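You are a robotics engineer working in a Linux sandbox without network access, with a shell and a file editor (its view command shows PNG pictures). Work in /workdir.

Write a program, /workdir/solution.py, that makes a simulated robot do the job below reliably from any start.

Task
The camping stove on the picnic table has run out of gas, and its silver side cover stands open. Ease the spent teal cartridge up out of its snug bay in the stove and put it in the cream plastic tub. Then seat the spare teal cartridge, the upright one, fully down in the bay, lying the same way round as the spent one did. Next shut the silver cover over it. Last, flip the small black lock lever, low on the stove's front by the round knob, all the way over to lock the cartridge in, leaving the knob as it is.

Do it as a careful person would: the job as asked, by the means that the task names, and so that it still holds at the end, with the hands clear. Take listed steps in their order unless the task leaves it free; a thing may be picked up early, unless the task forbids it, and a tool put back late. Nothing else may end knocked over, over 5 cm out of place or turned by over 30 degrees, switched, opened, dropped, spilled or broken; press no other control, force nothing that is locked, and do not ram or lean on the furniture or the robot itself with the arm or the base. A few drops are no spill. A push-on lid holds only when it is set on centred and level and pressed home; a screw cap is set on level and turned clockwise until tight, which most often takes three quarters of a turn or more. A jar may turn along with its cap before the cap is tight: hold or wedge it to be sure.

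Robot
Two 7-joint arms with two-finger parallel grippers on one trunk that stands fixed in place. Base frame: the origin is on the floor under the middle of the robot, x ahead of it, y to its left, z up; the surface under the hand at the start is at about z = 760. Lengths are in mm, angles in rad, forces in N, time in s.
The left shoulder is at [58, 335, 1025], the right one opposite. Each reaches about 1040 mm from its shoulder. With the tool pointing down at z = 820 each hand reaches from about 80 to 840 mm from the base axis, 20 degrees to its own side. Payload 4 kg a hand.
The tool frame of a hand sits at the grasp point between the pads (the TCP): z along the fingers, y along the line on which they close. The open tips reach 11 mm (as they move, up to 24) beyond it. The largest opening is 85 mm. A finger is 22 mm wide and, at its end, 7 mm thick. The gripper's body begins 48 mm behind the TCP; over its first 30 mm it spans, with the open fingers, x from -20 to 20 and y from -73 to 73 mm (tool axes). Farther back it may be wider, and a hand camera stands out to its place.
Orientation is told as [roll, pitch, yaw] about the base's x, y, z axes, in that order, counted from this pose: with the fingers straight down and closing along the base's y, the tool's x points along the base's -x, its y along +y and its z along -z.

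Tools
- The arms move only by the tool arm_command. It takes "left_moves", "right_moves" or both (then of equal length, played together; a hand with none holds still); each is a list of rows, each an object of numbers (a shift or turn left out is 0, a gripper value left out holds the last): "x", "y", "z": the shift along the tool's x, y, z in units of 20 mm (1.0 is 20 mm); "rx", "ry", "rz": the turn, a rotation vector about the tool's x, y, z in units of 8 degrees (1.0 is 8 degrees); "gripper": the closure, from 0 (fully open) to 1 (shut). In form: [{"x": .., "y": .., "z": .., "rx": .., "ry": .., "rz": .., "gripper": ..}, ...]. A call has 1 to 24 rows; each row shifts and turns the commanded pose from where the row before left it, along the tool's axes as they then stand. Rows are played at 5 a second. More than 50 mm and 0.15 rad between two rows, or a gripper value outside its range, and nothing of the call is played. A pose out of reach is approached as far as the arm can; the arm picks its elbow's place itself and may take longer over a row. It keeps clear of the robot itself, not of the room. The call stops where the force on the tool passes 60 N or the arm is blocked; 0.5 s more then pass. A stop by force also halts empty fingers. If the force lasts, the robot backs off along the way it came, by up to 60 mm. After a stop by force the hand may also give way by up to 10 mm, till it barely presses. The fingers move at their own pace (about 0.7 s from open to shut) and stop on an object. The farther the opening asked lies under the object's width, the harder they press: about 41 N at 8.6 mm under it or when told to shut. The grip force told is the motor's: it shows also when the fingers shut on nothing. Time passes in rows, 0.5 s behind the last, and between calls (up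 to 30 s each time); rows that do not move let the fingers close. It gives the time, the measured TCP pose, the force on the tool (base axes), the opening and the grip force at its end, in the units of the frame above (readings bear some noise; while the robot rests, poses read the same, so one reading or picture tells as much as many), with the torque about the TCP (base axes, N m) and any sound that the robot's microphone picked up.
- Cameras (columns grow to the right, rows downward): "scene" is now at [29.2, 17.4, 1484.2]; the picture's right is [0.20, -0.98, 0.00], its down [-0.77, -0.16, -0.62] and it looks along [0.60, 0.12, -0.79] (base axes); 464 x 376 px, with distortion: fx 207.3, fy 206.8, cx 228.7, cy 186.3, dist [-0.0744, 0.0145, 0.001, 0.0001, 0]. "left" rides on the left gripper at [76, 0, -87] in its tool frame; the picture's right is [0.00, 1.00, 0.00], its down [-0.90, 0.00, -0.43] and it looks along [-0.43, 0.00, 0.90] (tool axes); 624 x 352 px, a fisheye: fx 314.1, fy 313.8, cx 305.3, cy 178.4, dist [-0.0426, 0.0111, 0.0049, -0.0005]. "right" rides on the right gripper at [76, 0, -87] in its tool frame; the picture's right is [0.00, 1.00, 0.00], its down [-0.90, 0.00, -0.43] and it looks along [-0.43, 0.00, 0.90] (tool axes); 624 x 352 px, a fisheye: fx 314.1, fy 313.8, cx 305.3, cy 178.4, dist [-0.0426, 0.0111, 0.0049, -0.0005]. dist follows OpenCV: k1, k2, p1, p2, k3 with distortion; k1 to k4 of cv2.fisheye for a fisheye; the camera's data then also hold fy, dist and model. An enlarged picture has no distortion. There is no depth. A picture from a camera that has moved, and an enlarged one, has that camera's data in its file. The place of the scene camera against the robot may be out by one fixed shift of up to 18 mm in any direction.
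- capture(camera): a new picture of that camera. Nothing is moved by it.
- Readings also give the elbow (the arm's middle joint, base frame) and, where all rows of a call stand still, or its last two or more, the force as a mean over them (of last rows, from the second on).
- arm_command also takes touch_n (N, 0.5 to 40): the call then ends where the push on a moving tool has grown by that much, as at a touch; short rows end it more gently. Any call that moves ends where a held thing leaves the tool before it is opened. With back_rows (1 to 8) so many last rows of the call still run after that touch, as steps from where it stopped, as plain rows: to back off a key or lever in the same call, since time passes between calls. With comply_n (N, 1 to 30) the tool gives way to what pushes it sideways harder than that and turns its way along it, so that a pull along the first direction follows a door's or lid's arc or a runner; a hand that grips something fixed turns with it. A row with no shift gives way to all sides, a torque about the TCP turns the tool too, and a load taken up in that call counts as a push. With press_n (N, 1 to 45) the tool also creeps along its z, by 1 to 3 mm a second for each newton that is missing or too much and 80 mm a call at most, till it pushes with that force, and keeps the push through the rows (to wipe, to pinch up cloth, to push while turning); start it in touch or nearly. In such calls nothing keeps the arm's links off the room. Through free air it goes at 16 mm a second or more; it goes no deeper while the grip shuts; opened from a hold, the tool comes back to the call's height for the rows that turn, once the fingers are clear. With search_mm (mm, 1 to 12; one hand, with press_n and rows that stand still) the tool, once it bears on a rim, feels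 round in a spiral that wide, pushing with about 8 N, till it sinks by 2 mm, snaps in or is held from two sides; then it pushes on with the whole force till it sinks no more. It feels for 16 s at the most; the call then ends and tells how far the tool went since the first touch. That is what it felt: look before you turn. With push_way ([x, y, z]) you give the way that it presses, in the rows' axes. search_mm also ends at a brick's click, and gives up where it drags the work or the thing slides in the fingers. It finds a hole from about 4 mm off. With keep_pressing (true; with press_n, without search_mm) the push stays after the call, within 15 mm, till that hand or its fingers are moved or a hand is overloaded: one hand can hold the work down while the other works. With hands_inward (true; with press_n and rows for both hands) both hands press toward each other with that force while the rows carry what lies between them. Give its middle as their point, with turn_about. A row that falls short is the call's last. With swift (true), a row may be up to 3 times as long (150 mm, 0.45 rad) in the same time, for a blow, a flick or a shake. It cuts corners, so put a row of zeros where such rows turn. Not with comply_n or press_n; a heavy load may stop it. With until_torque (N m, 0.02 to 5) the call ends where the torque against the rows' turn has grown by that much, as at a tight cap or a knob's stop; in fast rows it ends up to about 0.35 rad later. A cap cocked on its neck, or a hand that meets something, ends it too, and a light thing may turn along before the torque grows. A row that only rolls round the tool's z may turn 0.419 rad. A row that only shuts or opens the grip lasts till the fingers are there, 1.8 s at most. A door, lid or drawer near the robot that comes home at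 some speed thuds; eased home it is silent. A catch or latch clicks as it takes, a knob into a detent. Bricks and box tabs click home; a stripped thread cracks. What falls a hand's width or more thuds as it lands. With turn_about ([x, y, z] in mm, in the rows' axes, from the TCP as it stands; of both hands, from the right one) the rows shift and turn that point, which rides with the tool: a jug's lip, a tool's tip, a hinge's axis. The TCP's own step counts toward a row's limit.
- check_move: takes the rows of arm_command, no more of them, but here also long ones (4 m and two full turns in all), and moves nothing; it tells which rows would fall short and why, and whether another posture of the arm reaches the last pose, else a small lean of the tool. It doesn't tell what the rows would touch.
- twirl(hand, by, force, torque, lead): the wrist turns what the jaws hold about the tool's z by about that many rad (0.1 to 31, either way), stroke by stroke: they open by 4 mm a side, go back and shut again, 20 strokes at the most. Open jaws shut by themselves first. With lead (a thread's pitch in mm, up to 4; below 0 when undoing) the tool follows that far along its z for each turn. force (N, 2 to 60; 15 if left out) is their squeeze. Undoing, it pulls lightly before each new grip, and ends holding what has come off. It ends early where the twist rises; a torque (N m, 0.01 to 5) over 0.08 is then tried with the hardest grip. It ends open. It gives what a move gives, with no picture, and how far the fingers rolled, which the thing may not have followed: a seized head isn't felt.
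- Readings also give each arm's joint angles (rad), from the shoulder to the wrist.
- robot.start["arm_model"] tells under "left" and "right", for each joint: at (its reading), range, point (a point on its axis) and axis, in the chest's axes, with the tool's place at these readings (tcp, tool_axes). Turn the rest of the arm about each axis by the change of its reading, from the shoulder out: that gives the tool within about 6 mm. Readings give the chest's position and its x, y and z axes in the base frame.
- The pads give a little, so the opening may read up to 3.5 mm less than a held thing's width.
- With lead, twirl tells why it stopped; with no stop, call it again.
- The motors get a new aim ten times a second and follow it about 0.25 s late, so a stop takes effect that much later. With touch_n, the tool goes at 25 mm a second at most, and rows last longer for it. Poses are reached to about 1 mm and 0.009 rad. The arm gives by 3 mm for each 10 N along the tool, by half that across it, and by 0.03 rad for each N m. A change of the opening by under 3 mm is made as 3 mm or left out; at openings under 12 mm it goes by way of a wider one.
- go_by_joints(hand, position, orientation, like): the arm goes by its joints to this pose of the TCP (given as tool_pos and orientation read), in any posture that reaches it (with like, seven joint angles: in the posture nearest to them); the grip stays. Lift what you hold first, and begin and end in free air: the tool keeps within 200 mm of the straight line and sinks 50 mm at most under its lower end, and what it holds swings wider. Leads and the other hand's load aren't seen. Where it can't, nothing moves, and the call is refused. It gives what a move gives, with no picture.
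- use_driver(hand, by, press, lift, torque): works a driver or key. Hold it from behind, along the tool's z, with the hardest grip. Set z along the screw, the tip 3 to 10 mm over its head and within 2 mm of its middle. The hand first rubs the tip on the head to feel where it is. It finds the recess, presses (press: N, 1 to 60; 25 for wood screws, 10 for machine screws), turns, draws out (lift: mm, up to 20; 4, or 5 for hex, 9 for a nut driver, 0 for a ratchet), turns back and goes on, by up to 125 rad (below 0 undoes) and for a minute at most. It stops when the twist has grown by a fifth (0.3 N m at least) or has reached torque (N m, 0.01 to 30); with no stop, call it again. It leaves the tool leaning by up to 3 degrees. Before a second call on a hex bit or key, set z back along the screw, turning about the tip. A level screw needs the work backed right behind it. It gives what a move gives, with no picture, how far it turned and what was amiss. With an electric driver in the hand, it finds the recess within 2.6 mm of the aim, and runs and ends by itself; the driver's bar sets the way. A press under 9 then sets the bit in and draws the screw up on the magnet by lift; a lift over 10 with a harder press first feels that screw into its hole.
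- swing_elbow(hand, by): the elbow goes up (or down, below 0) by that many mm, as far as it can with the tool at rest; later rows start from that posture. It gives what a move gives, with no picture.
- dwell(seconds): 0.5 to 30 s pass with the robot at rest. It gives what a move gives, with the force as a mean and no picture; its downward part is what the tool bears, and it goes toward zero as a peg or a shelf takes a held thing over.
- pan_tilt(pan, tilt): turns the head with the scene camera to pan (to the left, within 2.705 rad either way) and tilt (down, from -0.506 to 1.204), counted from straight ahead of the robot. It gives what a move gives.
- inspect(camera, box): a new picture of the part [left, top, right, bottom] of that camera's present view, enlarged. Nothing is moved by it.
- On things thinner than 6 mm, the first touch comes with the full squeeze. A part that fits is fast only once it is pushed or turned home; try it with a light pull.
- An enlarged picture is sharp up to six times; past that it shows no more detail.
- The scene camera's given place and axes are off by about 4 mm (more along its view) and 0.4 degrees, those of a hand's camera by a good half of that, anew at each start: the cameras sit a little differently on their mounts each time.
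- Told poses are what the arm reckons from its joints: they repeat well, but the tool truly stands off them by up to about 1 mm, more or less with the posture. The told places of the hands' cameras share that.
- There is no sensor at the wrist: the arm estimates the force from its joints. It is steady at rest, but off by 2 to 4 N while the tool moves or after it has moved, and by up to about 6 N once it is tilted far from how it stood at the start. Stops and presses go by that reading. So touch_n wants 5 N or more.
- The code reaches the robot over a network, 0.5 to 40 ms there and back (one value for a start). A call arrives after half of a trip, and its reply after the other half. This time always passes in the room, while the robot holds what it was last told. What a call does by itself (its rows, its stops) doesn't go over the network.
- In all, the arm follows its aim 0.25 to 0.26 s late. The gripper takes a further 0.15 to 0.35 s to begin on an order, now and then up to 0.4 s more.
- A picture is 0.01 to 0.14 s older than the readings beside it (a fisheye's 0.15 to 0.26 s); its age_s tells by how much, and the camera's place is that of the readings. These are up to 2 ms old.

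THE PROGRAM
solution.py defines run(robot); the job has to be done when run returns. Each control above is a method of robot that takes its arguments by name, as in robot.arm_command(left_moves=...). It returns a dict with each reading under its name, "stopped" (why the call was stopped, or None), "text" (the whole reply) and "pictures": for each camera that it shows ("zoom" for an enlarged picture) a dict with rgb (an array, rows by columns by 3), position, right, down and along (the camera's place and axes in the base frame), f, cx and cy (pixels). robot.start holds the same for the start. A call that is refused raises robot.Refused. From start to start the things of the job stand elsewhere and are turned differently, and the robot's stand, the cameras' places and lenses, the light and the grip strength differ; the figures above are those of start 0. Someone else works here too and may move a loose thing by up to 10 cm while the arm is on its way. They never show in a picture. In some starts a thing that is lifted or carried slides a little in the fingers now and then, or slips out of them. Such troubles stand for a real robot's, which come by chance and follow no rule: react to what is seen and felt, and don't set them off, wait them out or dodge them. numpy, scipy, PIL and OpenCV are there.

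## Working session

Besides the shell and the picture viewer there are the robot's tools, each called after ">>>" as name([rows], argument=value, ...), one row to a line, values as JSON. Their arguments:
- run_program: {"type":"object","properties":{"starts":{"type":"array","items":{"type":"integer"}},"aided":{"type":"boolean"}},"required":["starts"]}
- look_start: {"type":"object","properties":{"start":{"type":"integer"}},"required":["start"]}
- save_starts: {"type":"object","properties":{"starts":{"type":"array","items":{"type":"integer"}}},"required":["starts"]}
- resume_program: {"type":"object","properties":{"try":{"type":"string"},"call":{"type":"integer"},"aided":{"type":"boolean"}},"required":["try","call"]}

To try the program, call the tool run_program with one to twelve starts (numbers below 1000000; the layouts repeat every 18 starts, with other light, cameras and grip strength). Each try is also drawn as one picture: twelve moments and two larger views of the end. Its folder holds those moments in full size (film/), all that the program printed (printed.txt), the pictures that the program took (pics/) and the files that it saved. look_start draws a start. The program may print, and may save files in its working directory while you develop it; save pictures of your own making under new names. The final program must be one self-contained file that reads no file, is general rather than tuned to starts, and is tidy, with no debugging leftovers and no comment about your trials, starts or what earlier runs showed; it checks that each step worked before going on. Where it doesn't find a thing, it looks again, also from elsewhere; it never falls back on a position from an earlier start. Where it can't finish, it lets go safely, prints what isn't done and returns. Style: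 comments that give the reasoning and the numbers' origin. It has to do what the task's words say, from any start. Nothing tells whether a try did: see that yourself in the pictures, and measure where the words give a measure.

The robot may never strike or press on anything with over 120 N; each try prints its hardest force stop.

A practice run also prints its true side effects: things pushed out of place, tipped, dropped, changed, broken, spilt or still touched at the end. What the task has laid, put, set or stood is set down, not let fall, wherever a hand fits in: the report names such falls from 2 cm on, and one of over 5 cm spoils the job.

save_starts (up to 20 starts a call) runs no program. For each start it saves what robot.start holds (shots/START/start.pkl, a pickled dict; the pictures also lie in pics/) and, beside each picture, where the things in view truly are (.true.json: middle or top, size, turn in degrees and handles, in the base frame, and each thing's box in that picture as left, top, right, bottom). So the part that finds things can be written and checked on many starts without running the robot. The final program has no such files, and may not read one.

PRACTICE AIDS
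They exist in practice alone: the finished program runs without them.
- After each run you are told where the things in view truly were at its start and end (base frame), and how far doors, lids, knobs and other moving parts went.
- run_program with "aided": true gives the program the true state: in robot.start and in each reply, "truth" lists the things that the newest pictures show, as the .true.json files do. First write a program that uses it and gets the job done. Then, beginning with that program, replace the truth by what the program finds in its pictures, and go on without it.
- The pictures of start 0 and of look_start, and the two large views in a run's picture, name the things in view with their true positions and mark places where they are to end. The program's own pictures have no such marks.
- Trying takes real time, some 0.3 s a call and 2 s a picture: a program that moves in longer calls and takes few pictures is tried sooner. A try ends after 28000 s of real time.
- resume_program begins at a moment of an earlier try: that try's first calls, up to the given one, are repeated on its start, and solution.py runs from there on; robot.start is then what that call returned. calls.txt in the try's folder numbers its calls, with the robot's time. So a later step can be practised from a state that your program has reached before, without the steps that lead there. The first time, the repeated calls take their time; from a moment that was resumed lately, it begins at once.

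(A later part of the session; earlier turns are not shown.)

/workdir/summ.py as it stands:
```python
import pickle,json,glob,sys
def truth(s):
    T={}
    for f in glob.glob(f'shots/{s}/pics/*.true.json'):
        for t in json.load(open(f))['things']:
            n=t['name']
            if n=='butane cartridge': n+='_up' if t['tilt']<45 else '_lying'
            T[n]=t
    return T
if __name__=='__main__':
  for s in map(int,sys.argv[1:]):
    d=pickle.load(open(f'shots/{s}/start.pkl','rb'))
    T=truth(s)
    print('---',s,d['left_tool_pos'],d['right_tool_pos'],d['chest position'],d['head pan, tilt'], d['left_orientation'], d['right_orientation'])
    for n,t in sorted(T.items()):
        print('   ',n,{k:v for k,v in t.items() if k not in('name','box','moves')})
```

View /workdir/v/scenes0.png

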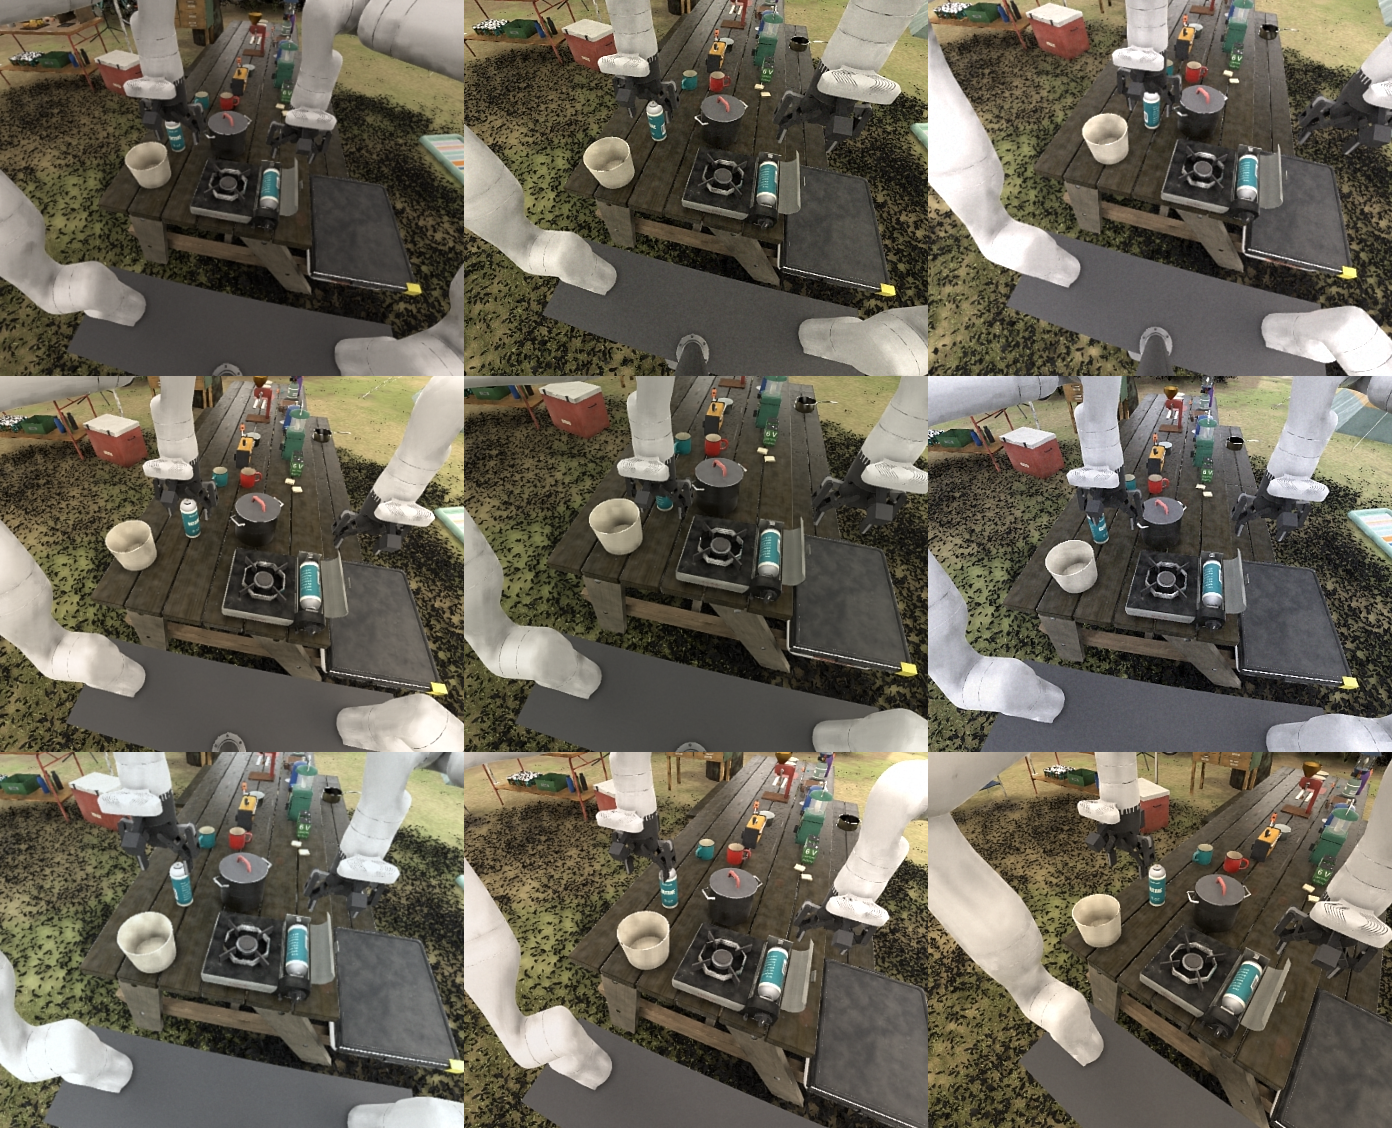

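View /workdir/v/scenes1.png

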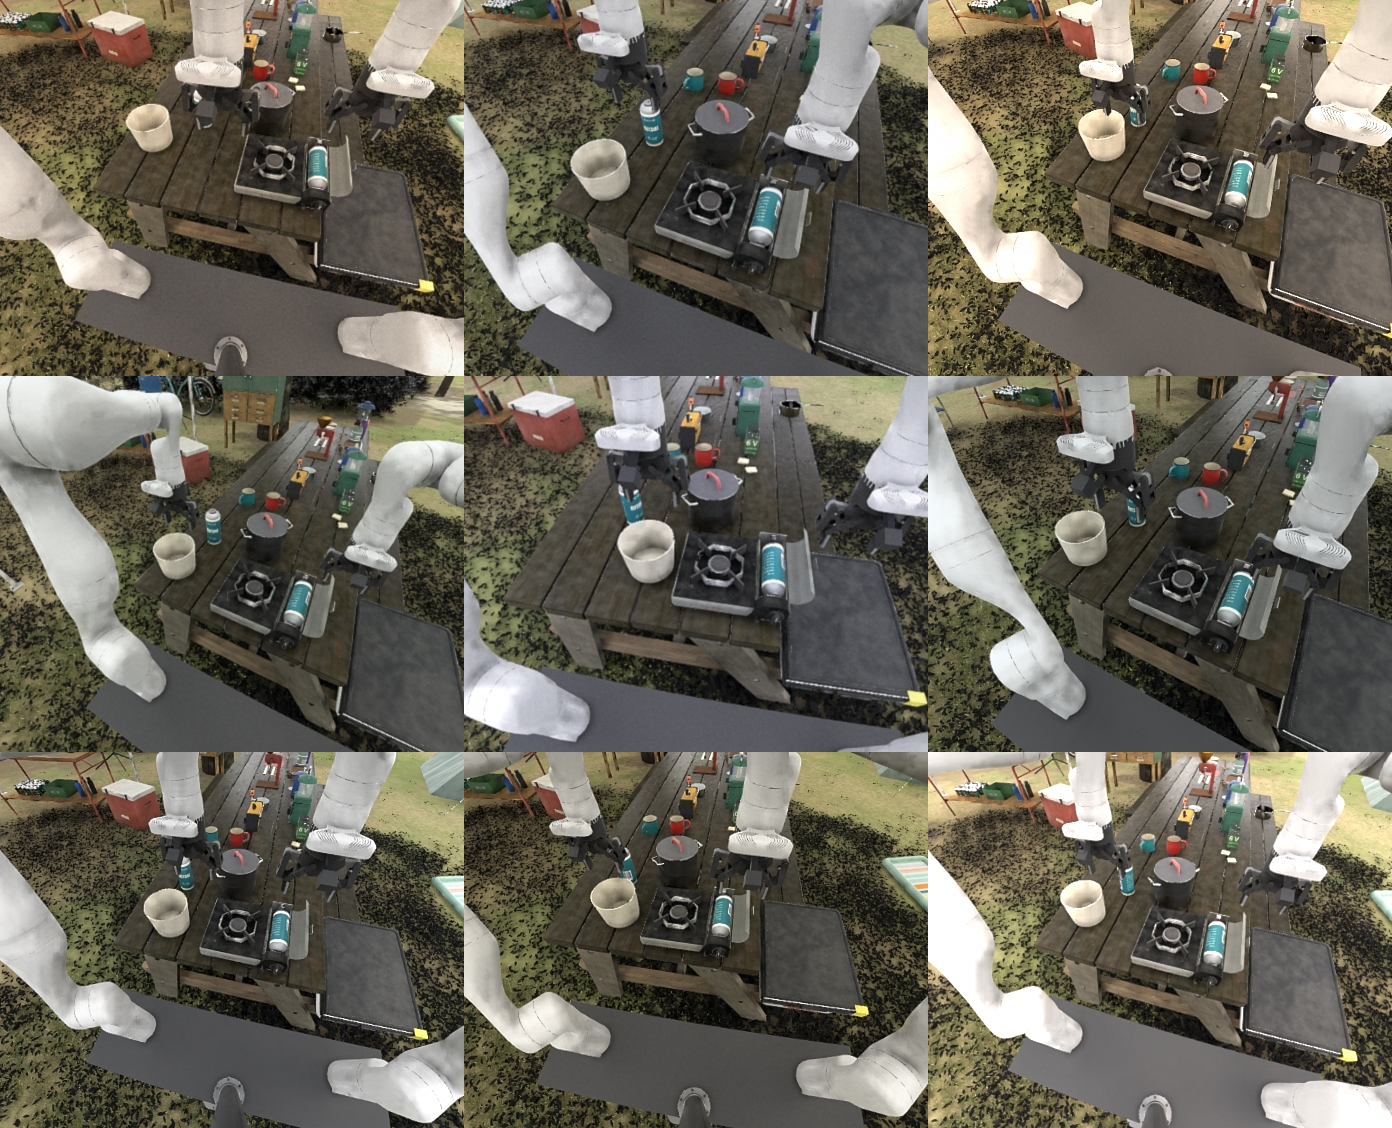

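```bash
cd /workdir; cat > lib0.py <<'E'
import numpy as np, math
from scipy.spatial.transform import Rotation as Rot
R0=np.diag([-1.,1.,-1.])
def ori2R(o): return Rot.from_euler('xyz',o).as_matrix()@R0
def R2ori(R): return Rot.from_matrix(R@R0).as_euler('xyz')
def rot(ax,deg): return Rot.from_euler(ax,deg,degrees=True).as_matrix()
class Bot:
    def __init__(s,robot):
        s.r=robot; s.last=robot.start
    def pose(s,h): return np.array(s.last[h+'_tool_pos'],float),ori2R(s.last[h+'_orientation'])
    def rows(s,p,R,way,step=45.,astep=0.14):
        rows=[]
        for (q,Q) in way:
            q=np.array(q,float)
            rv=Rot.from_matrix(R.T@Q).as_rotvec()
            n=max(1,math.ceil(max(np.linalg.norm(q-p)/step,np.linalg.norm(rv)/astep)))
            d=(q-p)/n; dR=Rot.from_rotvec(rv/n).as_matrix()
            for i in range(n):
                t=R.T@d/20; w=np.degrees(rv/n)/8
                rows.append(dict(x=t[0],y=t[1],z=t[2],rx=w[0],ry=w[1],rz=w[2]))
                R=R@dR
            p=q
        return [{k:float(v) for k,v in r.items()} for r in rows]
    def go(s,h,q,Q=None,step=45.,astep=0.14,grip=None,**kw):
        p,R=s.pose(h)
        rows=s.rows(p,R,[(q,R if Q is None else Q)],step,astep)
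        if grip is not None: rows[0]['gripper']=grip
        for i in range(0,len(rows),24):
            s.last=s.r.arm_command(**{h+'_moves':rows[i:i+24]},**kw)
            if s.last['stopped']: break
        s.rep(h,q)
        return s.last
    def rep(s,h,q=None):
        L=s.last
        print('t',L['time'],h,'aim',None if q is None else np.round(q,1),'at',L[h+'_tool_pos'],L[h+'_orientation'],'F',L[h+'_wrist_force'],'T',L[h+'_wrist_torque'],'gap',L[h+'_finger_gap'],L[h+'_finger_force'],'J',L[h+'_joint angles'],'stop',L['stopped'],{k:v for k,v in L.items() if 'sound' in k})
    def grip(s,h,g):
        s.last=s.r.arm_command(**{h+'_moves':[{'gripper':g}]}); s.rep(h); return s.last
def things(reply):
    T={}
    for t in reply['truth'] if isinstance(reply['truth'],list) else reply['truth']['things']:
        n=t['name']
        if n=='butane cartridge': n+='_up' if t['tilt']<45 else '_lying'
        T[n]=t
    return T
E
cat lib0.py > solution.py; cat >> solution.py <<'E'
def run(robot):
    b=Bot(robot)
    print(robot.start['truth'])
    T=things(robot.start)
    c=np.array(T['butane cartridge_lying']['centre'])
    r=b.go('right',c+[40,0,200],R0)
    print(r['text'], r.keys(), r['pictures'].keys())
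    r=robot.inspect(camera='right',box=[200,0,420,176])
    print(r['text'], r.keys(), {k:(v if k!='rgb' else v.shape) for k,v in r['pictures']['zoom'].items()})
    r=b.go('right',c+[0,0,130],rot('y',25.5)@R0)
    r=robot.inspect(camera='right',box=[200,0,420,176])
    r=robot.inspect(camera='right',box=[200,176,420,352])
    r=b.go('right',c+[-200,30,110],R0)
    r=robot.inspect(camera='right',box=[200,100,420,276])
    r=b.go('right',c+[-230,30,80],rot('y',-30)@R0)
    r=robot.inspect(camera='right',box=[200,50,420,226])
    r=b.go('right',c+[-160,40,200],R0)
    r=b.go('right',c+[-150,40,100],rot('y',25.5)@R0)
    r=robot.inspect(camera='right',box=[200,50,420,226])
    r=b.go('right',c+[-160,40,200],R0)
    r=b.go('right',c+[-165,0,120],rot('z',90)@rot('y',-10)@R0)
    r=robot.inspect(camera='right',box=[200,100,420,276])
    r=b.go('right',c+[-100,-300,300],R0)
    r=b.go('left',c+[0,60,200],rot('z',-90)@R0)
    r=b.go('left',c+[0,60,130],rot('z',-90)@R0)
    r=robot.inspect(camera='left',box=[60,90,320,276])
    r=robot.inspect(camera='left',box=[300,90,560,276])
    r=b.go('left',c+[-165,110,100],rot('z',-90)@rot('y',-20)@R0)
    r=robot.inspect(camera='left',box=[200,100,420,276])
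E
```

```text
(no output)
```

>>> run_program(starts=[0], aided=true)

```text
start 0: the program ran to its end; ended at 24 s after 22 calls; force stops 0; side effects: none; picture: runs/002_start0/film.png
truly, at the start (base frame, mm): butane cartridge middle [554.0, -49.0, 809.0], turned -90.0 degrees; mixing tub middle [573.0, 467.0, 823.0], turned 89.0 degrees; butane cartridge middle [770.0, 422.0, 851.0], turned -70.0 degrees; cartridge cover middle [558.0, -133.0, 847.0], turned to 115.0 degrees (shut 0.0, open 115.0); cartridge lock lever middle [389.0, -5.0, 802.0], turned to 0.0 degrees (shut 0.0, open 50.0); stove knob middle [394.0, -51.0, 816.0], turned to 0.0 degrees (shut 0.0, open 160.0); butane stove middle [543.0, 76.0, 807.0], turned -90.0 degrees; cartridge clamp middle [672.0, -44.0, 816.0], slid to 0.0 (shut 0.0, open 43.0)
truly, at the end (base frame, mm): butane cartridge middle [554.0, -49.0, 809.0], turned -90.0 degrees; mixing tub middle [573.0, 467.0, 823.0], turned 89.0 degrees; butane cartridge middle [770.0, 422.0, 851.0], turned -70.0 degrees; cartridge cover middle [558.0, -133.0, 847.0], turned to 115.0 degrees (shut 0.0, open 115.0); cartridge lock lever middle [389.0, -5.0, 802.0], turned to 0.0 degrees (shut 0.0, open 50.0); stove knob middle [394.0, -51.0, 816.0], turned to 0.0 degrees (shut 0.0, open 160.0); butane stove middle [543.0, 76.0, 807.0], turned -90.0 degrees; cartridge clamp middle [672.0, -44.0, 816.0], slid to 0.0 (shut 0.0, open 43.0)
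truly, parts that move: cartridge cover turns from 0 (shut) to 115 (open) degrees: 115 at the start, 115 to 115 on the way, 115 at the end; cartridge lock lever turns from 0 (shut) to 50 (open) degrees: 0 at the start, 0 to 0 on the way, 0 at the end; stove knob turns from 0 (shut) to 160 (open) degrees: 0 at the start, 0 to 0 on the way, 0 at the end; cartridge clamp slides from 0 (shut) to 43 (open) mm: 0 at the start, 0 to 0 on the way, 0 at the end
 'truth', 'pictures']) {'position': array([ 517.4,  -48.7, 1097.7]), 'right': array([-0.    ,  1.    ,  0.0012]), 'down': array([ 9.025e-01, -5.000e-04,  4.308e-01]), 'along': array([ 0.4308,  0.0011, -0.9025]), 'f': 736.6, 'cx': 297.0, 'cy': 569.0, 'age_s': 0.227, 'rgb': (624, 624, 3)}
t 4.2 right aim [554. -49. 939.] at [554.0, -49.1, 936.7] [-0.002, 0.447, 0.002] F [-0.6, -0.9, 0.7] T [0.11, -0.15, 0.01] gap 85.2 0.1 J [0.361, 1.11, -0.293, 0.475, 0.04, 1.967, 2.606] stop None {}
t 6.1 right aim [354. -19. 919.] at [353.7, -19.4, 920.2] [0.0, -0.002, 0.0] F [0.0, 0.6, 0.2] T [-0.04, -0.11, -0.04] gap 85.2 0.1 J [0.597, 0.436, -0.298, 1.759, 0.152, 0.967, 2.185] stop None {}
t 7.7 right aim [324. -19. 889.] at [324.9, -18.5, 888.4] [0.005, -0.515, -0.007] F [1.3, 1.7, 0.5] T [-0.08, 0.22, -0.13] gap 85.2 0.0 J [1.436, 0.374, 0.276, 2.175, 0.787, 0.543, 1.278] stop None {}
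t 9.5 right aim [ 394.   -9. 1009.] at [392.0, -9.0, 1010.6] [0.0, -0.005, 0.009] F [-0.2, 1.3, 0.9] T [-0.15, -0.14, -0.1] gap 85.2 0.2 J [0.592, 0.408, -0.262, 1.473, 0.112, 1.271, 2.285] stop None {}
t 10.8 right aim [404.  -9. 909.] at [404.9, -7.6, 908.2] [-0.003, 0.447, -0.002] F [-0.7, -0.4, -0.1] T [0.02, -0.16, 0.04] gap 85.2 0.1 J [0.436, 0.803, -0.309, 1.239, -0.058, 1.477, 2.463] stop None {}
t 12.2 right aim [ 394.   -9. 1009.] at [393.8, -11.1, 1008.9] [-0.002, -0.002, -0.007] F [0.2, -0.4, -0.2] T [0.03, 0.01, 0.06] gap 85.2 0.0 J [0.569, 0.414, -0.286, 1.475, 0.122, 1.269, 2.264] stop None {}
t 15.3 right aim [389. -49. 929.] at [389.6, -48.1, 928.7] [0.0, -0.176, 1.573] F [-2.1, 2.2, 1.3] T [-0.38, -0.27, 0.11] gap 85.2 0.1 J [-0.199, 1.084, -1.707, 1.819, 1.08, 1.396, 3.06] stop None {}
t 18.4 right aim [ 454. -349. 1109.] at [453.2, -349.0, 1108.9] [0.0, 0.002, 0.0] F [0.0, 0.2, 0.9] T [0.0, 0.0, 0.02] gap 85.2 0.1 J [-0.89, 0.7, -1.7, 1.412, 0.709, 1.777, 2.464] stop None {}
t 21.2 left aim [ 554.   11. 1009.] at [519.2, 58.6, 1039.7] [0.004, 0.0, -1.21] F [2.0, 0.2, 0.5] T [0.07, 0.29, -0.05] gap 85.2 0.0 J [0.054, 1.162, -1.927, 1.103, 1.335, 2.056, 3.061] stop None {}
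t 21.9 left aim [554.  11. 939.] at [519.0, 56.6, 1036.2] [0.0, -0.002, -1.215] F [0.5, -0.3, 2.0] T [0.09, 0.09, -0.03] gap 85.2 0.1 J [0.052, 1.166, -1.923, 1.108, 1.332, 2.046, 3.063] stop None {}
t 23.5 left aim [389.  61. 909.] at [388.9, 61.0, 908.5] [0.007, -0.356, -1.576] F [-1.2, 0.9, 0.7] T [-0.04, -0.11, 0.21] gap 85.2 0.1 J [-0.269, 1.435, -2.016, 1.986, 1.337, 1.567, 2.927] stop None {}
```

```bash
cd /workdir; ls runs/002_start0 runs/002_start0/*/; cat runs/002_start0/calls.txt; head -c 4500 runs/002_start0/printed.txt | tail -c 2800
```

```text
runs/002_start0:
calls.txt
film
film.png
pics
printed.txt
solution.py

runs/002_start0/film/:
00_0s.png
01_0s.png
02_6s.png
03_6s.png
04_12s.png
05_12s.png
06_18s.png
07_18s.png
08_24s.png
09_24s.png
10_24s.png
11_24s.png

runs/002_start0/pics/:
000_left.json
000_left.png
000_right.json
000_right.png
000_scene.json
000_scene.png
002_zoom.json
002_zoom.png
004_zoom.json
004_zoom.png
005_zoom.json
005_zoom.png
008_zoom.json
008_zoom.png
010_zoom.json
010_zoom.png
013_zoom.json
013_zoom.png
017_zoom.json
017_zoom.png
022_zoom.json
022_zoom.png
023_zoom.json
023_zoom.png
026_zoom.json
026_zoom.png
1 2.1 s arm_command
2 2.1 s inspect
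3 4.2 s arm_command
4 4.2 s inspect
5 4.2 s inspect
6 6.1 s arm_command
7 6.2 s inspect
8 7.7 s arm_command
9 7.8 s inspect
10 9.5 s arm_command
11 10.8 s arm_command
12 10.8 s inspect
13 12.2 s arm_command
14 15.3 s arm_command
15 15.3 s inspect
16 18.4 s arm_command
17 21.2 s arm_command
18 21.9 s arm_command
19 21.9 s inspect
20 22.0 s inspect
21 23.5 s arm_command
22 23.5 s inspect
_torque: [0.19, 0.02, -0.01]
left_finger_gap: 85.2
left_finger_force: 0.0
left_joint angles: [-0.396, 0.204, -0.899, 1.386, 0.159, 1.625, 2.656]
left_elbow: [131.1, 368.1, 1438.0]
right_tool_pos: [593.8, -48.7, 1010.4]
right_orientation: [0.0, -0.002, -0.002]
right_wrist_force: [0.3, 0.2, 0.2]
right_wrist_torque: [-0.05, -0.06, -0.1]
right_finger_gap: 85.2
right_finger_force: 0.2
right_joint angles: [0.391, 0.77, -0.241, 0.845, 0.168, 1.539, 2.571]
right_elbow: [331.8, -224.0, 1328.0]
right joints allow a turn about the tool's z of: [6.109, -0.524]
chest position: [-0.1, -0.1, 1024.8]
chest axes: [[1.0, 0.0, 0.0], [0.0, 1.0, 0.0], [0.0, 0.0, 1.0]]
head pan, tilt: [0.202, 0.908] dict_keys(['stopped', 'text', 'time', 'left_tool_pos', 'left_orientation', 'left_wrist_force', 'left_wrist_torque', 'left_finger_gap', 'left_finger_force', 'left_joint angles', 'left_elbow', 'right_tool_pos', 'right_orientation', 'right_wrist_force', 'right_wrist_torque', 'right_finger_gap', 'right_finger_force', 'right_joint angles', 'right_elbow', "right joints allow a turn about the tool's z of", 'chest position', 'chest axes', 'head pan, tilt', 'truth', 'pictures']) dict_keys([])
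2.35 times; it has an f, cx and cy of its own dict_keys(['stopped', 'text', '2.35 times; it has an f, cx and cy of its own', 'truth', 'pictures']) {'position': array([ 517.4,  -48.7, 1097.7]), 'right': array([-0.    ,  1.    ,  0.0012]), 'down': array([ 9.025e-01, -5.000e-04,  4.308e-01]), 'along': array([ 0.4308,  0.0011, -0.9025]), 'f': 736.6, 'cx': 297.0, 'cy': 569.0, 'age_s': 0.227, 'rgb': (624, 624, 3)}
t 4.2 right aim [554. -49. 939.] at [554.0, -49.1, 936.7] [-0.002, 0.447, 0.002] F [-0.6, -0.9, 0.7] T [0.11, -0.15, 0.01] gap 85.2 0.1 J [0.361, 1.11, -0.293, 0.475, 0.04, 1.967, 2.606] stop None {}
t 6.1 right aim [354. -19. 919.] at [353.7, -19.4, 920.2] [0.0, -0.002, 0.0] F [0.0, 0.6, 0.2] T [-0.04, -0.11, -0.04] gap 85.2 0.1 J [0.597, 0.436, -0.298, 1.759, 0.152, 0.967, 2.185] stop None {}
t 7.7 right aim [324. -19. 889.] at [324.9, -18.5, 888.4] [0.005, -0.515, -0.007] F [1.3, 1.7, 0.5] T [-0.08, 0.22, -0.13] gap 85.2 0.0 J [1.436, 0.374, 0.276, 2.175, 0.787, 0.543, 1.278] stop None {}
t 9.5 right aim [ 394.   -9. 1009.] at [392.0, -9.0, 1010.6] [0.0, -0.005, 0.009] F [-0.2, 1.3, 0.9] T [-0.15, -0.14, -0.1] gap 85.2 0.2 J [0.592, 0.408, -0.262, 1.473, 0.112, 1.271, 2.285] stop None {}
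t 10.8 right aim [404.  -9. 909.] at [404.9, -7.6, 908.2] [-0.003, 0.447, -0.002] F [-0.7, -0.4, -0.1] T [0.02, -0.16, 0.04] gap 85.2 0.1 J [0.436, 0.803, -0.309, 1.239, -0.058, 1.477, 2.463] stop None {}
t 12.2 right aim [ 394.   -9. 1009.] at [393.8, -11.1, 1008.9] [-0.002, -0.002, -0.007] F [0.2, -0.4, -0.2] T [0.03, 0.01, 0.06] gap 85.2 0.0 J [0.569, 0.414, -0.286, 1.475, 0.122, 1.269, 2.264] stop None 
```

View /workdir/runs/002_start0/film.png

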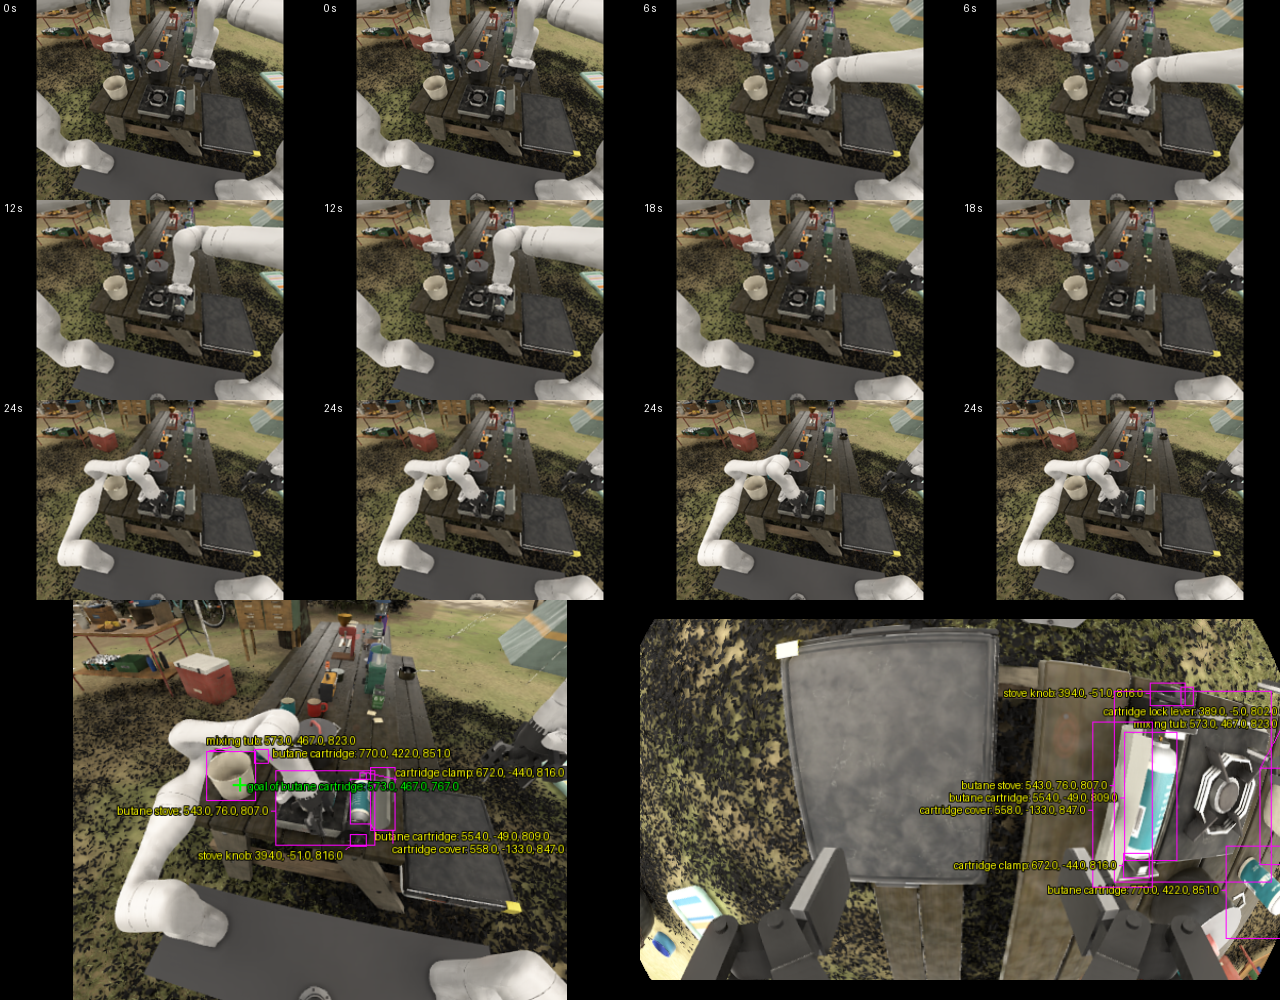

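```bash
cd /workdir; cat > mont.py <<'E'
import sys
from PIL import Image, ImageDraw
def mont(files,out,cols=3,w=520):
    ims=[Image.open(f).convert('RGB') for f in files]
    ims=[i.resize((w,int(i.height*w/i.width)),Image.LANCZOS) for i in ims]
    h=max(i.height for i in ims)
    W=Image.new('RGB',(w*cols,h*((len(ims)+cols-1)//cols)))
    for k,i in enumerate(ims):
        ImageDraw.Draw(i).text((3,3),'/'.join(files[k].split('/')[-3:]),fill=(255,255,0))
        W.paste(i,(w*(k%cols),h*(k//cols)))
    W.save(out)
if __name__=='__main__':
    mont(sys.argv[4:],sys.argv[1],int(sys.argv[2]),int(sys.argv[3]))
E
P=runs/002_start0/pics; python3 mont.py v/a.png 3 520 $P/002_zoom.png $P/004_zoom.png $P/005_zoom.png $P/008_zoom.png $P/010_zoom.png $P/013_zoom.png;  python3 mont.py v/b.png 2 600 $P/017_zoom.png $P/026_zoom.png $P/022_zoom.png $P/023_zoom.png
```

```text
(no output)
```

View /workdir/v/a.png

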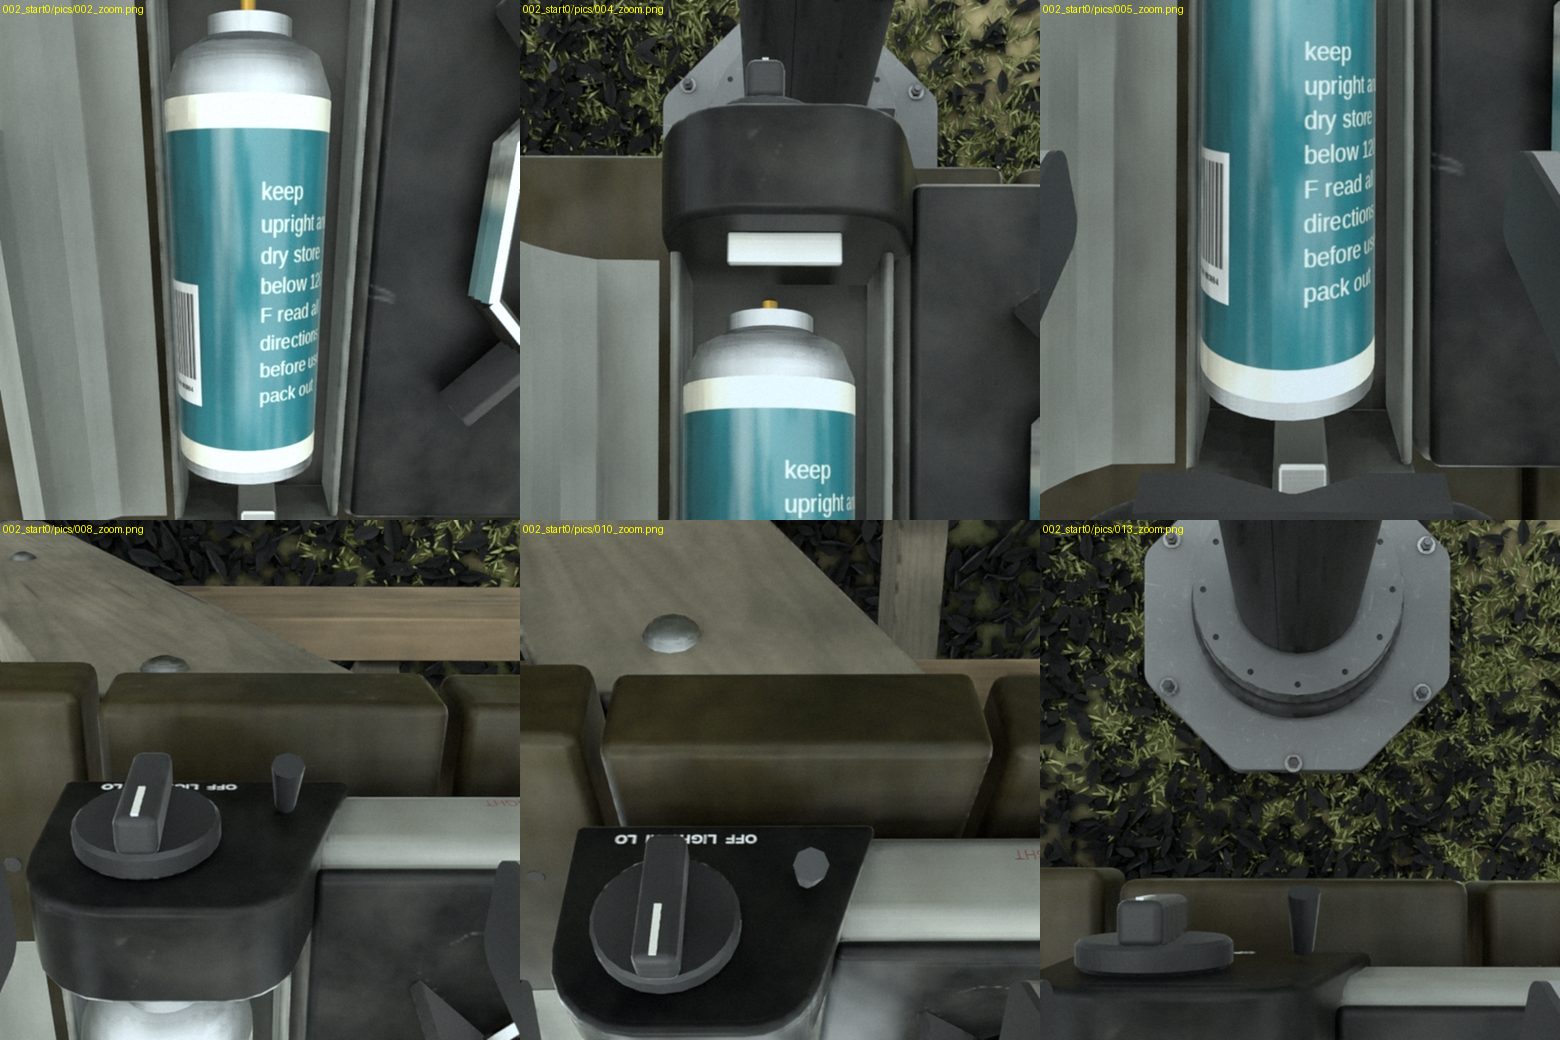

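View /workdir/v/b.png

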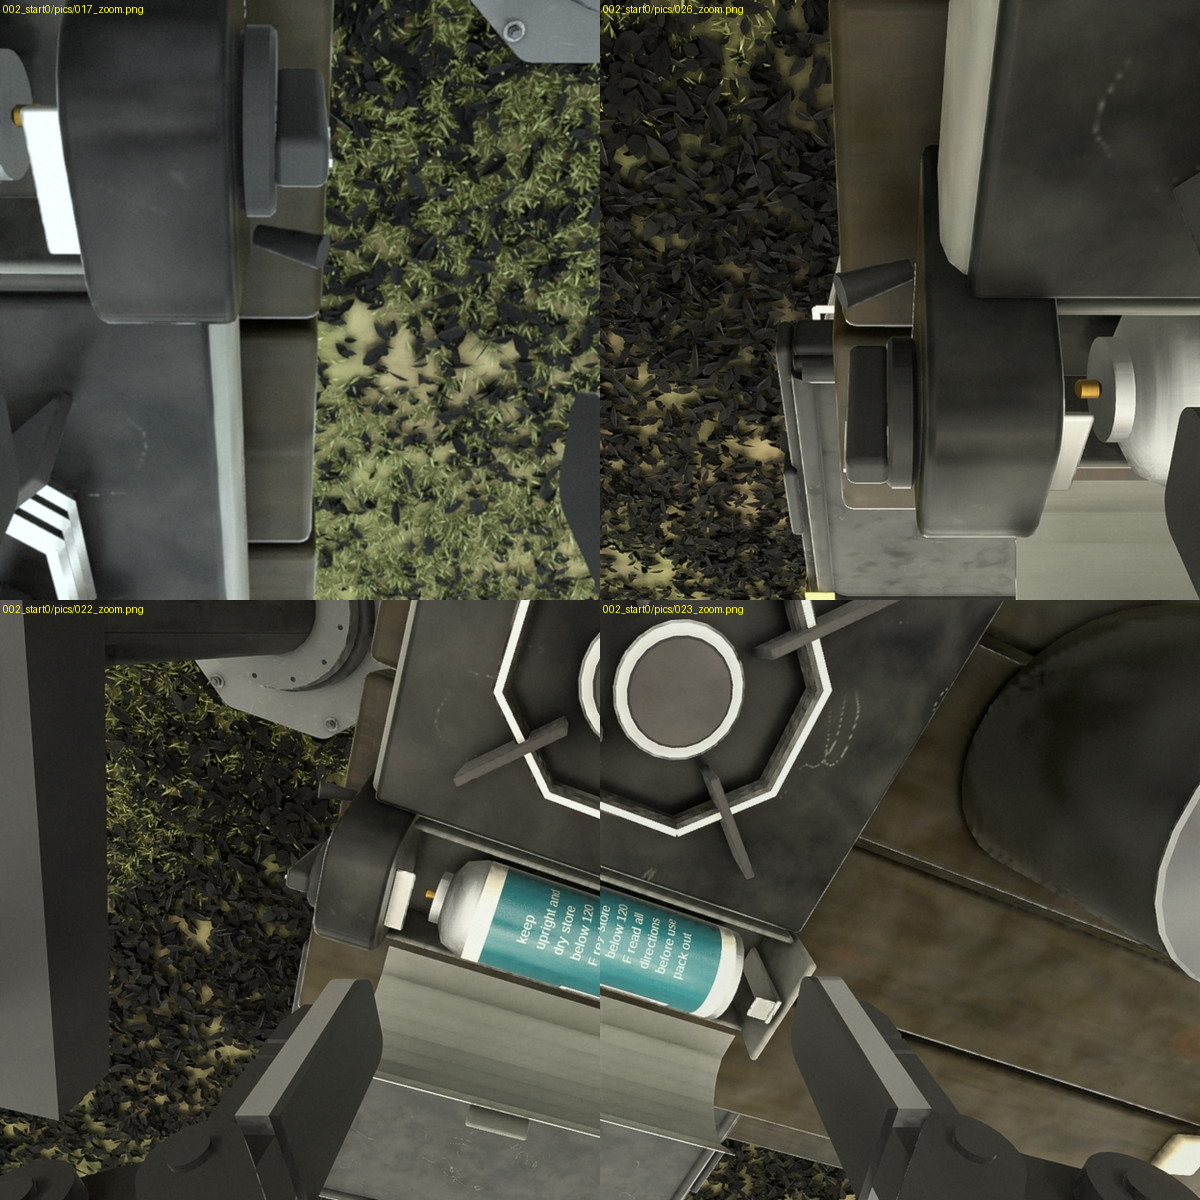

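```bash
cd /workdir; cat > cam.py <<'E'
import json, numpy as np, cv2
from PIL import Image
def load(png):
    d=json.load(open(png[:-4]+'.json'))
    d={k:(np.array(v,float) if isinstance(v,list) else v) for k,v in d.items()}
    d['rgb']=np.array(Image.open(png).convert('RGB'))
    return d
def proj(c,P):
    P=np.atleast_2d(np.array(P,float))-c['position']
    x,y,z=P@c['right'],P@c['down'],P@c['along']
    m=c.get('model')
    if m=='fisheye':
        r=np.hypot(x,y)+1e-9; th=np.arctan2(r,z); k=c['dist']
        td=th*(1+k[0]*th**2+k[1]*th**4+k[2]*th**6+k[3]*th**8)
        a,b=td*x/r,td*y/r
    else:
        a,b=x/z,y/z
        if m=='radial':
            k=c['dist']; r2=a*a+b*b; s=1+k[0]*r2+k[1]*r2*r2+k[4]*r2**3
            a,b=a*s+2*k[2]*a*b+k[3]*(r2+2*a*a), b*s+k[2]*(r2+2*b*b)+2*k[3]*a*b
    return np.stack([c['f']*a+c['cx'],c.get('fy',c['f'])*b+c['cy']],-1)
def ray(c,uv):
    uv=np.atleast_2d(np.array(uv,float))
    a=(uv[:,0]-c['cx'])/c['f']; b=(uv[:,1]-c['cy'])/c.get('fy',c['f'])
    m=c.get('model')
    if m=='fisheye':
        td=np.hypot(a,b)+1e-12; th=td.copy(); k=c['dist']
        for _ in range(12): th=td/(1+k[0]*th**2+k[1]*th**4+k[2]*th**6+k[3]*th**8)
        v=np.stack([np.sin(th)*a/td,np.sin(th)*b/td,np.cos(th)],-1)
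    else:
        if m=='radial':
            q=cv2.undistortPoints(np.stack([a,b],-1)[:,None],np.eye(3),c['dist'])[:,0]; a,b=q.T
        v=np.stack([a,b,np.ones_like(a)],-1); v/=np.linalg.norm(v,axis=1,keepdims=True)
    return v@np.array([c['right'],c['down'],c['along']])
def onplane(c,uv,ax,val):
    d=ray(c,uv); t=(val-c['position'][ax])/d[:,ax]
    return c['position']+d*t[:,None]
def tri(*obs):
    A=np.zeros((3,3));b=np.zeros(3)
    for c,uv in obs:
        d=ray(c,uv)[0]; M=np.eye(3)-np.outer(d,d); A+=M; b+=M@c['position']
    p=np.linalg.solve(A,b)
    return np.round(p,1),[round(float(np.linalg.norm(proj(c,p)[0]-uv)),1) for c,uv in obs]
E
python3 - <<'E'
from cam import *
P='runs/002_start0/pics/%03d_zoom.png'
C={i:load(P%i) for i in (2,4,5,8,10,13,17,22,23,26)}
for i,c in C.items(): print(i,c['position'],c['rgb'].shape)
a=624/520; b=624/600
A=lambda x,y,k:np.array([(x-520*(k%3))*a,(y-520*(k//3))*a])
B=lambda x,y,k:np.array([(x-600*(k%2))*b,(y-600*(k//2))*b])
print('left wall front top',tri((C[4],A(889,254,1)),(C[22],B(417,825,2))))
print('left wall back top',tri((C[5],A(1408,462,2)),(C[23],B(795,940,3))))
print('right wall front top',tri((C[4],A(675,254,1)),(C[22],B(390,937,2))))
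print('tab corner +y',tri((C[4],A(842,265,1)),(C[22],B(415,876,2)),(C[17],B(49,252,0))))
print('tab corner -y',tri((C[4],A(728,265,1)),(C[22],B(402,929,2)),(C[17],B(20,105,0))))
print('nozzle tip',tri((C[4],A(770,301,1)),(C[22],B(426,894,2)),(C[26],B(1076,389,1))))
print('clamp top',tri((C[5],A(1302,478,2)),(C[23],B(762,1009,3))))
print('lever tip',tri((C[8],A(288,767,3)),(C[10],A(811,866,4)),(C[13],A(1304,892,5)),(C[17],B(323,252,0)),(C[26],B(841,291,1))))
print('lever base',tri((C[8],A(285,807,3)),(C[13],A(1303,950,5)),(C[17],B(256,237,0)),(C[26],B(912,271,1))))
print('stove top corner back',tri((C[5],A(1432,463,2)),(C[23],B(797,929,3))))
print('back wall corner +y',onplane(C[23],B(815,967,3),0,682))
print('back wall corner -y',onplane(C[23],B(753,1058,3),0,682))
print('can label edges', onplane(C[4],[A(770,377,1),A(770,408,1)],2,842),onplane(C[5],[A(1287,370,2),A(1287,401,2),A(1287,420,2)],2,842))
print('collar',onplane(C[4],[A(731,316,1),A(812,316,1)],2,809),onplane(C[4],[A(770,309,1),A(770,325,1)],2,825.5))
for z in (812,815,818,821): print(z,onplane(C[4],[A(x,400,1) for x in (659,672,682,883,892,914)],2,z)[:,1])
E
```

```text
2 [ 517.4  -48.7 1097.7] (624, 624, 3)
4 [ 523.3  -49.  1048.8] (624, 624, 3)
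5 [ 523.3  -49.  1048.8] (624, 624, 3)
8 [ 277.6  -19.5 1007.6] (624, 624, 3)
10 [215.9 -18.3 927.6] (624, 624, 3)
13 [ 373.9   -7.1 1019.6] (624, 624, 3)
17 [ 389.4 -137.6 1001.5] (624, 624, 3)
22 [ 492.7  128.8 1122.4] (624, 624, 3)
23 [ 492.7  128.8 1122.4] (624, 624, 3)
26 [388.7 163.2 963.2] (624, 624, 3)
left wall front top (array([438.9,  -3.1, 814.6]), [2.7, 1.4])
left wall back top (array([680.5,  -2.4, 810. ]), [7.1, 2.9])
right wall front top (array([440.7, -84.1, 818.9]), [3.0, 1.4])
tab corner +y (array([449.5, -24.5, 835.9]), [2.8, 0.9, 1.9])
tab corner -y (array([449.6, -64. , 834.4]), [2.2, 0.9, 1.7])
nozzle tip (array([454.1, -49.4, 810. ]), [3.3, 1.9, 6.6])
clamp top (array([665.7, -44.2, 842.8]), [11.9, 4.4])
lever tip (array([377.3,  -4.7, 807.9]), [4.0, 4.4, 8.7, 4.2, 3.4])
lever base (array([397.3,  -4.7, 798.9]), [3.8, 8.0, 3.0, 2.4])
stove top corner back (array([678. ,   6.3, 811.8]), [1.7, 0.7])
back wall corner +y [[ 6.82000000e+02 -5.44657947e-01  8.47438313e+02]]
back wall corner -y [[682.         -85.06611656 845.08012387]]
can label edges [[489.67104521 -48.57897478 842.        ]
 [500.12672522 -48.54353907 842.        ]] [[627.10016986 -49.09256366 842.        ]
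 [637.40953058 -49.05741837 842.        ]
 [643.72603294 -49.03588499 842.        ]]
collar [[460.47837455 -63.84625712 809.        ]
 [460.38312881 -32.16903875 809.        ]] [[462.20612626 -48.62937105 825.5       ]
 [468.03920482 -48.60960196 825.5       ]]
812 [-91.34150496 -86.32139871 -82.45999571  -4.88582332  -1.41413575
   7.07156867]
815 [-90.80508386 -85.84857693 -82.03609374  -5.44470225  -2.01699721
   6.36120251]
818 [-90.26866277 -85.37575516 -81.61219176  -6.00358118  -2.61985867
   5.65083635]
821 [-89.73224168 -84.90293338 -81.18828979  -6.5624601   -3.22272012
   4.9404702 ]
```

```bash
cd /workdir
cat > lib0.py <<'E'
import numpy as np, math
from scipy.spatial.transform import Rotation as Rot
R0=np.diag([-1.,1.,-1.])
def ori2R(o): return Rot.from_euler('xyz',o).as_matrix()@R0
def R2ori(R): return Rot.from_matrix(R@R0).as_euler('xyz')
def rot(ax,deg): return Rot.from_euler(ax,deg,degrees=True).as_matrix()
class Bot:
    def __init__(s,robot):
        s.r=robot; s.last=robot.start
        if 'left_tool_pos' not in s.last: s.last=robot.dwell(seconds=0.5)
        s.cmd={h:s.pose(h) for h in('left','right')}
    def pose(s,h): return np.array(s.last[h+'_tool_pos'],float),ori2R(s.last[h+'_orientation'])
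    def rows(s,p,R,way,step=45.,astep=0.14):
        rows=[]
        for (q,Q) in way:
            q=np.array(q,float)
            rv=Rot.from_matrix(R.T@Q).as_rotvec()
            n=max(1,math.ceil(max(np.linalg.norm(q-p)/step,np.linalg.norm(rv)/astep)))
            d=(q-p)/n; dR=Rot.from_rotvec(rv/n).as_matrix()
            for i in range(n):
                t=R.T@d/20; w=np.degrees(rv/n)/8
                rows.append(dict(x=t[0],y=t[1],z=t[2],rx=w[0],ry=w[1],rz=w[2]))
                R=R@dR
            p=q
        return [{k:float(v) for k,v in r.items()} for r in rows]
    def path(s,h,way,step=45.,astep=0.14,grip=None,**kw):
        p,R=s.cmd[h]
        rows=s.rows(p,R,way,step,astep)
        if grip is not None: rows[0]['gripper']=grip
        for i in range(0,len(rows),24):
            s.last=s.r.arm_command(**{h+'_moves':rows[i:i+24]},**kw)
            if s.last['stopped']: break
        q,Q=way[-1]
        s.cmd[h]=(np.array(q,float),Q)
        if s.last['stopped'] or np.linalg.norm(s.pose(h)[0]-q)>15: s.cmd[h]=s.pose(h)
        s.rep(h,q)
        return s.last
    def go(s,h,q,Q=None,**kw): return s.path(h,[(q,s.cmd[h][1] if Q is None else Q)],**kw)
    def by(s,h,d,**kw): return s.go(h,s.cmd[h][0]+d,**kw)
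    def rep(s,h,q=None):
        L=s.last
        known=('time','left','right','chest','head')
        extra=[l for l in L['text'].split('\n') if not l.startswith(known)]
        print('t',L['time'],h[0],'aim',None if q is None else np.round(q,1),'at',L[h+'_tool_pos'],L[h+'_orientation'],'F',L[h+'_wrist_force'],'T',L[h+'_wrist_torque'],'gap',L[h+'_finger_gap'],L[h+'_finger_force'],'J',np.round(L[h+'_joint angles'],2).tolist(),'ez',L[h+'_elbow'][2],'stop',L['stopped'],extra)
    def grip(s,h,g):
        s.last=s.r.arm_command(**{h+'_moves':[{'gripper':g}]}); s.rep(h); return s.last
    def tr(s,*names):
        for t in s.last['truth']:
            if any(n in t['name'] for n in names): print('    TRUE',{k:v for k,v in t.items() if k in('name','centre','yaw','tilt','now')})
def things(reply):
    T={}
    for t in reply['truth']:
        n=t['name']
        if n=='butane cartridge': n+='_up' if t['tilt']<45 else '_lying'
        T[n]=t
    return T
E
cat lib0.py > solution.py; cat >> solution.py <<'E'
def run(robot):
    b=Bot(robot)
    T=things(robot.start)
    c=np.array(T['butane cartridge_lying']['centre'])
    h='right'
    b.go(h,c+[-40,3,70],R0,grip=1-78/85)
    b.go(h,c+[-40,3,32])
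    b.go(h,c+[-40,3,10],step=1.5,touch_n=6)
    robot.capture(camera=h)
    b.by(h,[0,0,5.5])
    b.by(h,[0,-3,0])
    b.grip(h,1); b.tr('butane')
    robot.capture(camera=h)
    for k in range(4):
        b.by(h,[0,0,3]); b.tr('butane c')
    b.by(h,[0,0,60],step=8); b.tr('butane c')
    b.last=robot.dwell(seconds=10); b.rep(h); b.tr('butane c')
    robot.capture(camera=h)
    b.last=robot.dwell(seconds=10); b.rep(h); b.tr('butane c')
    b.by(h,[0,0,-71],step=8); b.tr('butane c')
    b.grip(h,1-76/85); b.tr('butane c')
    b.by(h,[0,0,40])
    R=rot('y',-25)@R0
    b.go(h,c+[-50,1,40],R)
    b.go(h,c+[-50,1,10],step=1.5,touch_n=6)
    b.by(h,[0,-1,4.5])
    b.grip(h,1); b.tr('butane')
    b.by(h,[0,0,70],step=8); b.tr('butane c')
    robot.capture(camera=h)
    robot.inspect(camera='scene',box=[210,120,330,240])
    b.last=robot.dwell(seconds=20); b.rep(h); b.tr('butane c')
    b.go('left',c+[-130,230,170],rot('x',-60)@R0)
    robot.capture(camera='left')
    b.by(h,[0,0,-69],step=8); b.tr('butane c')
    robot.capture(camera='left')
    robot.inspect(camera='left',box=[150,30,470,350])
    b.grip(h,1-76/85); b.tr('butane c')
    b.by(h,[0,0,40])
E
```

```text
(no output)
```

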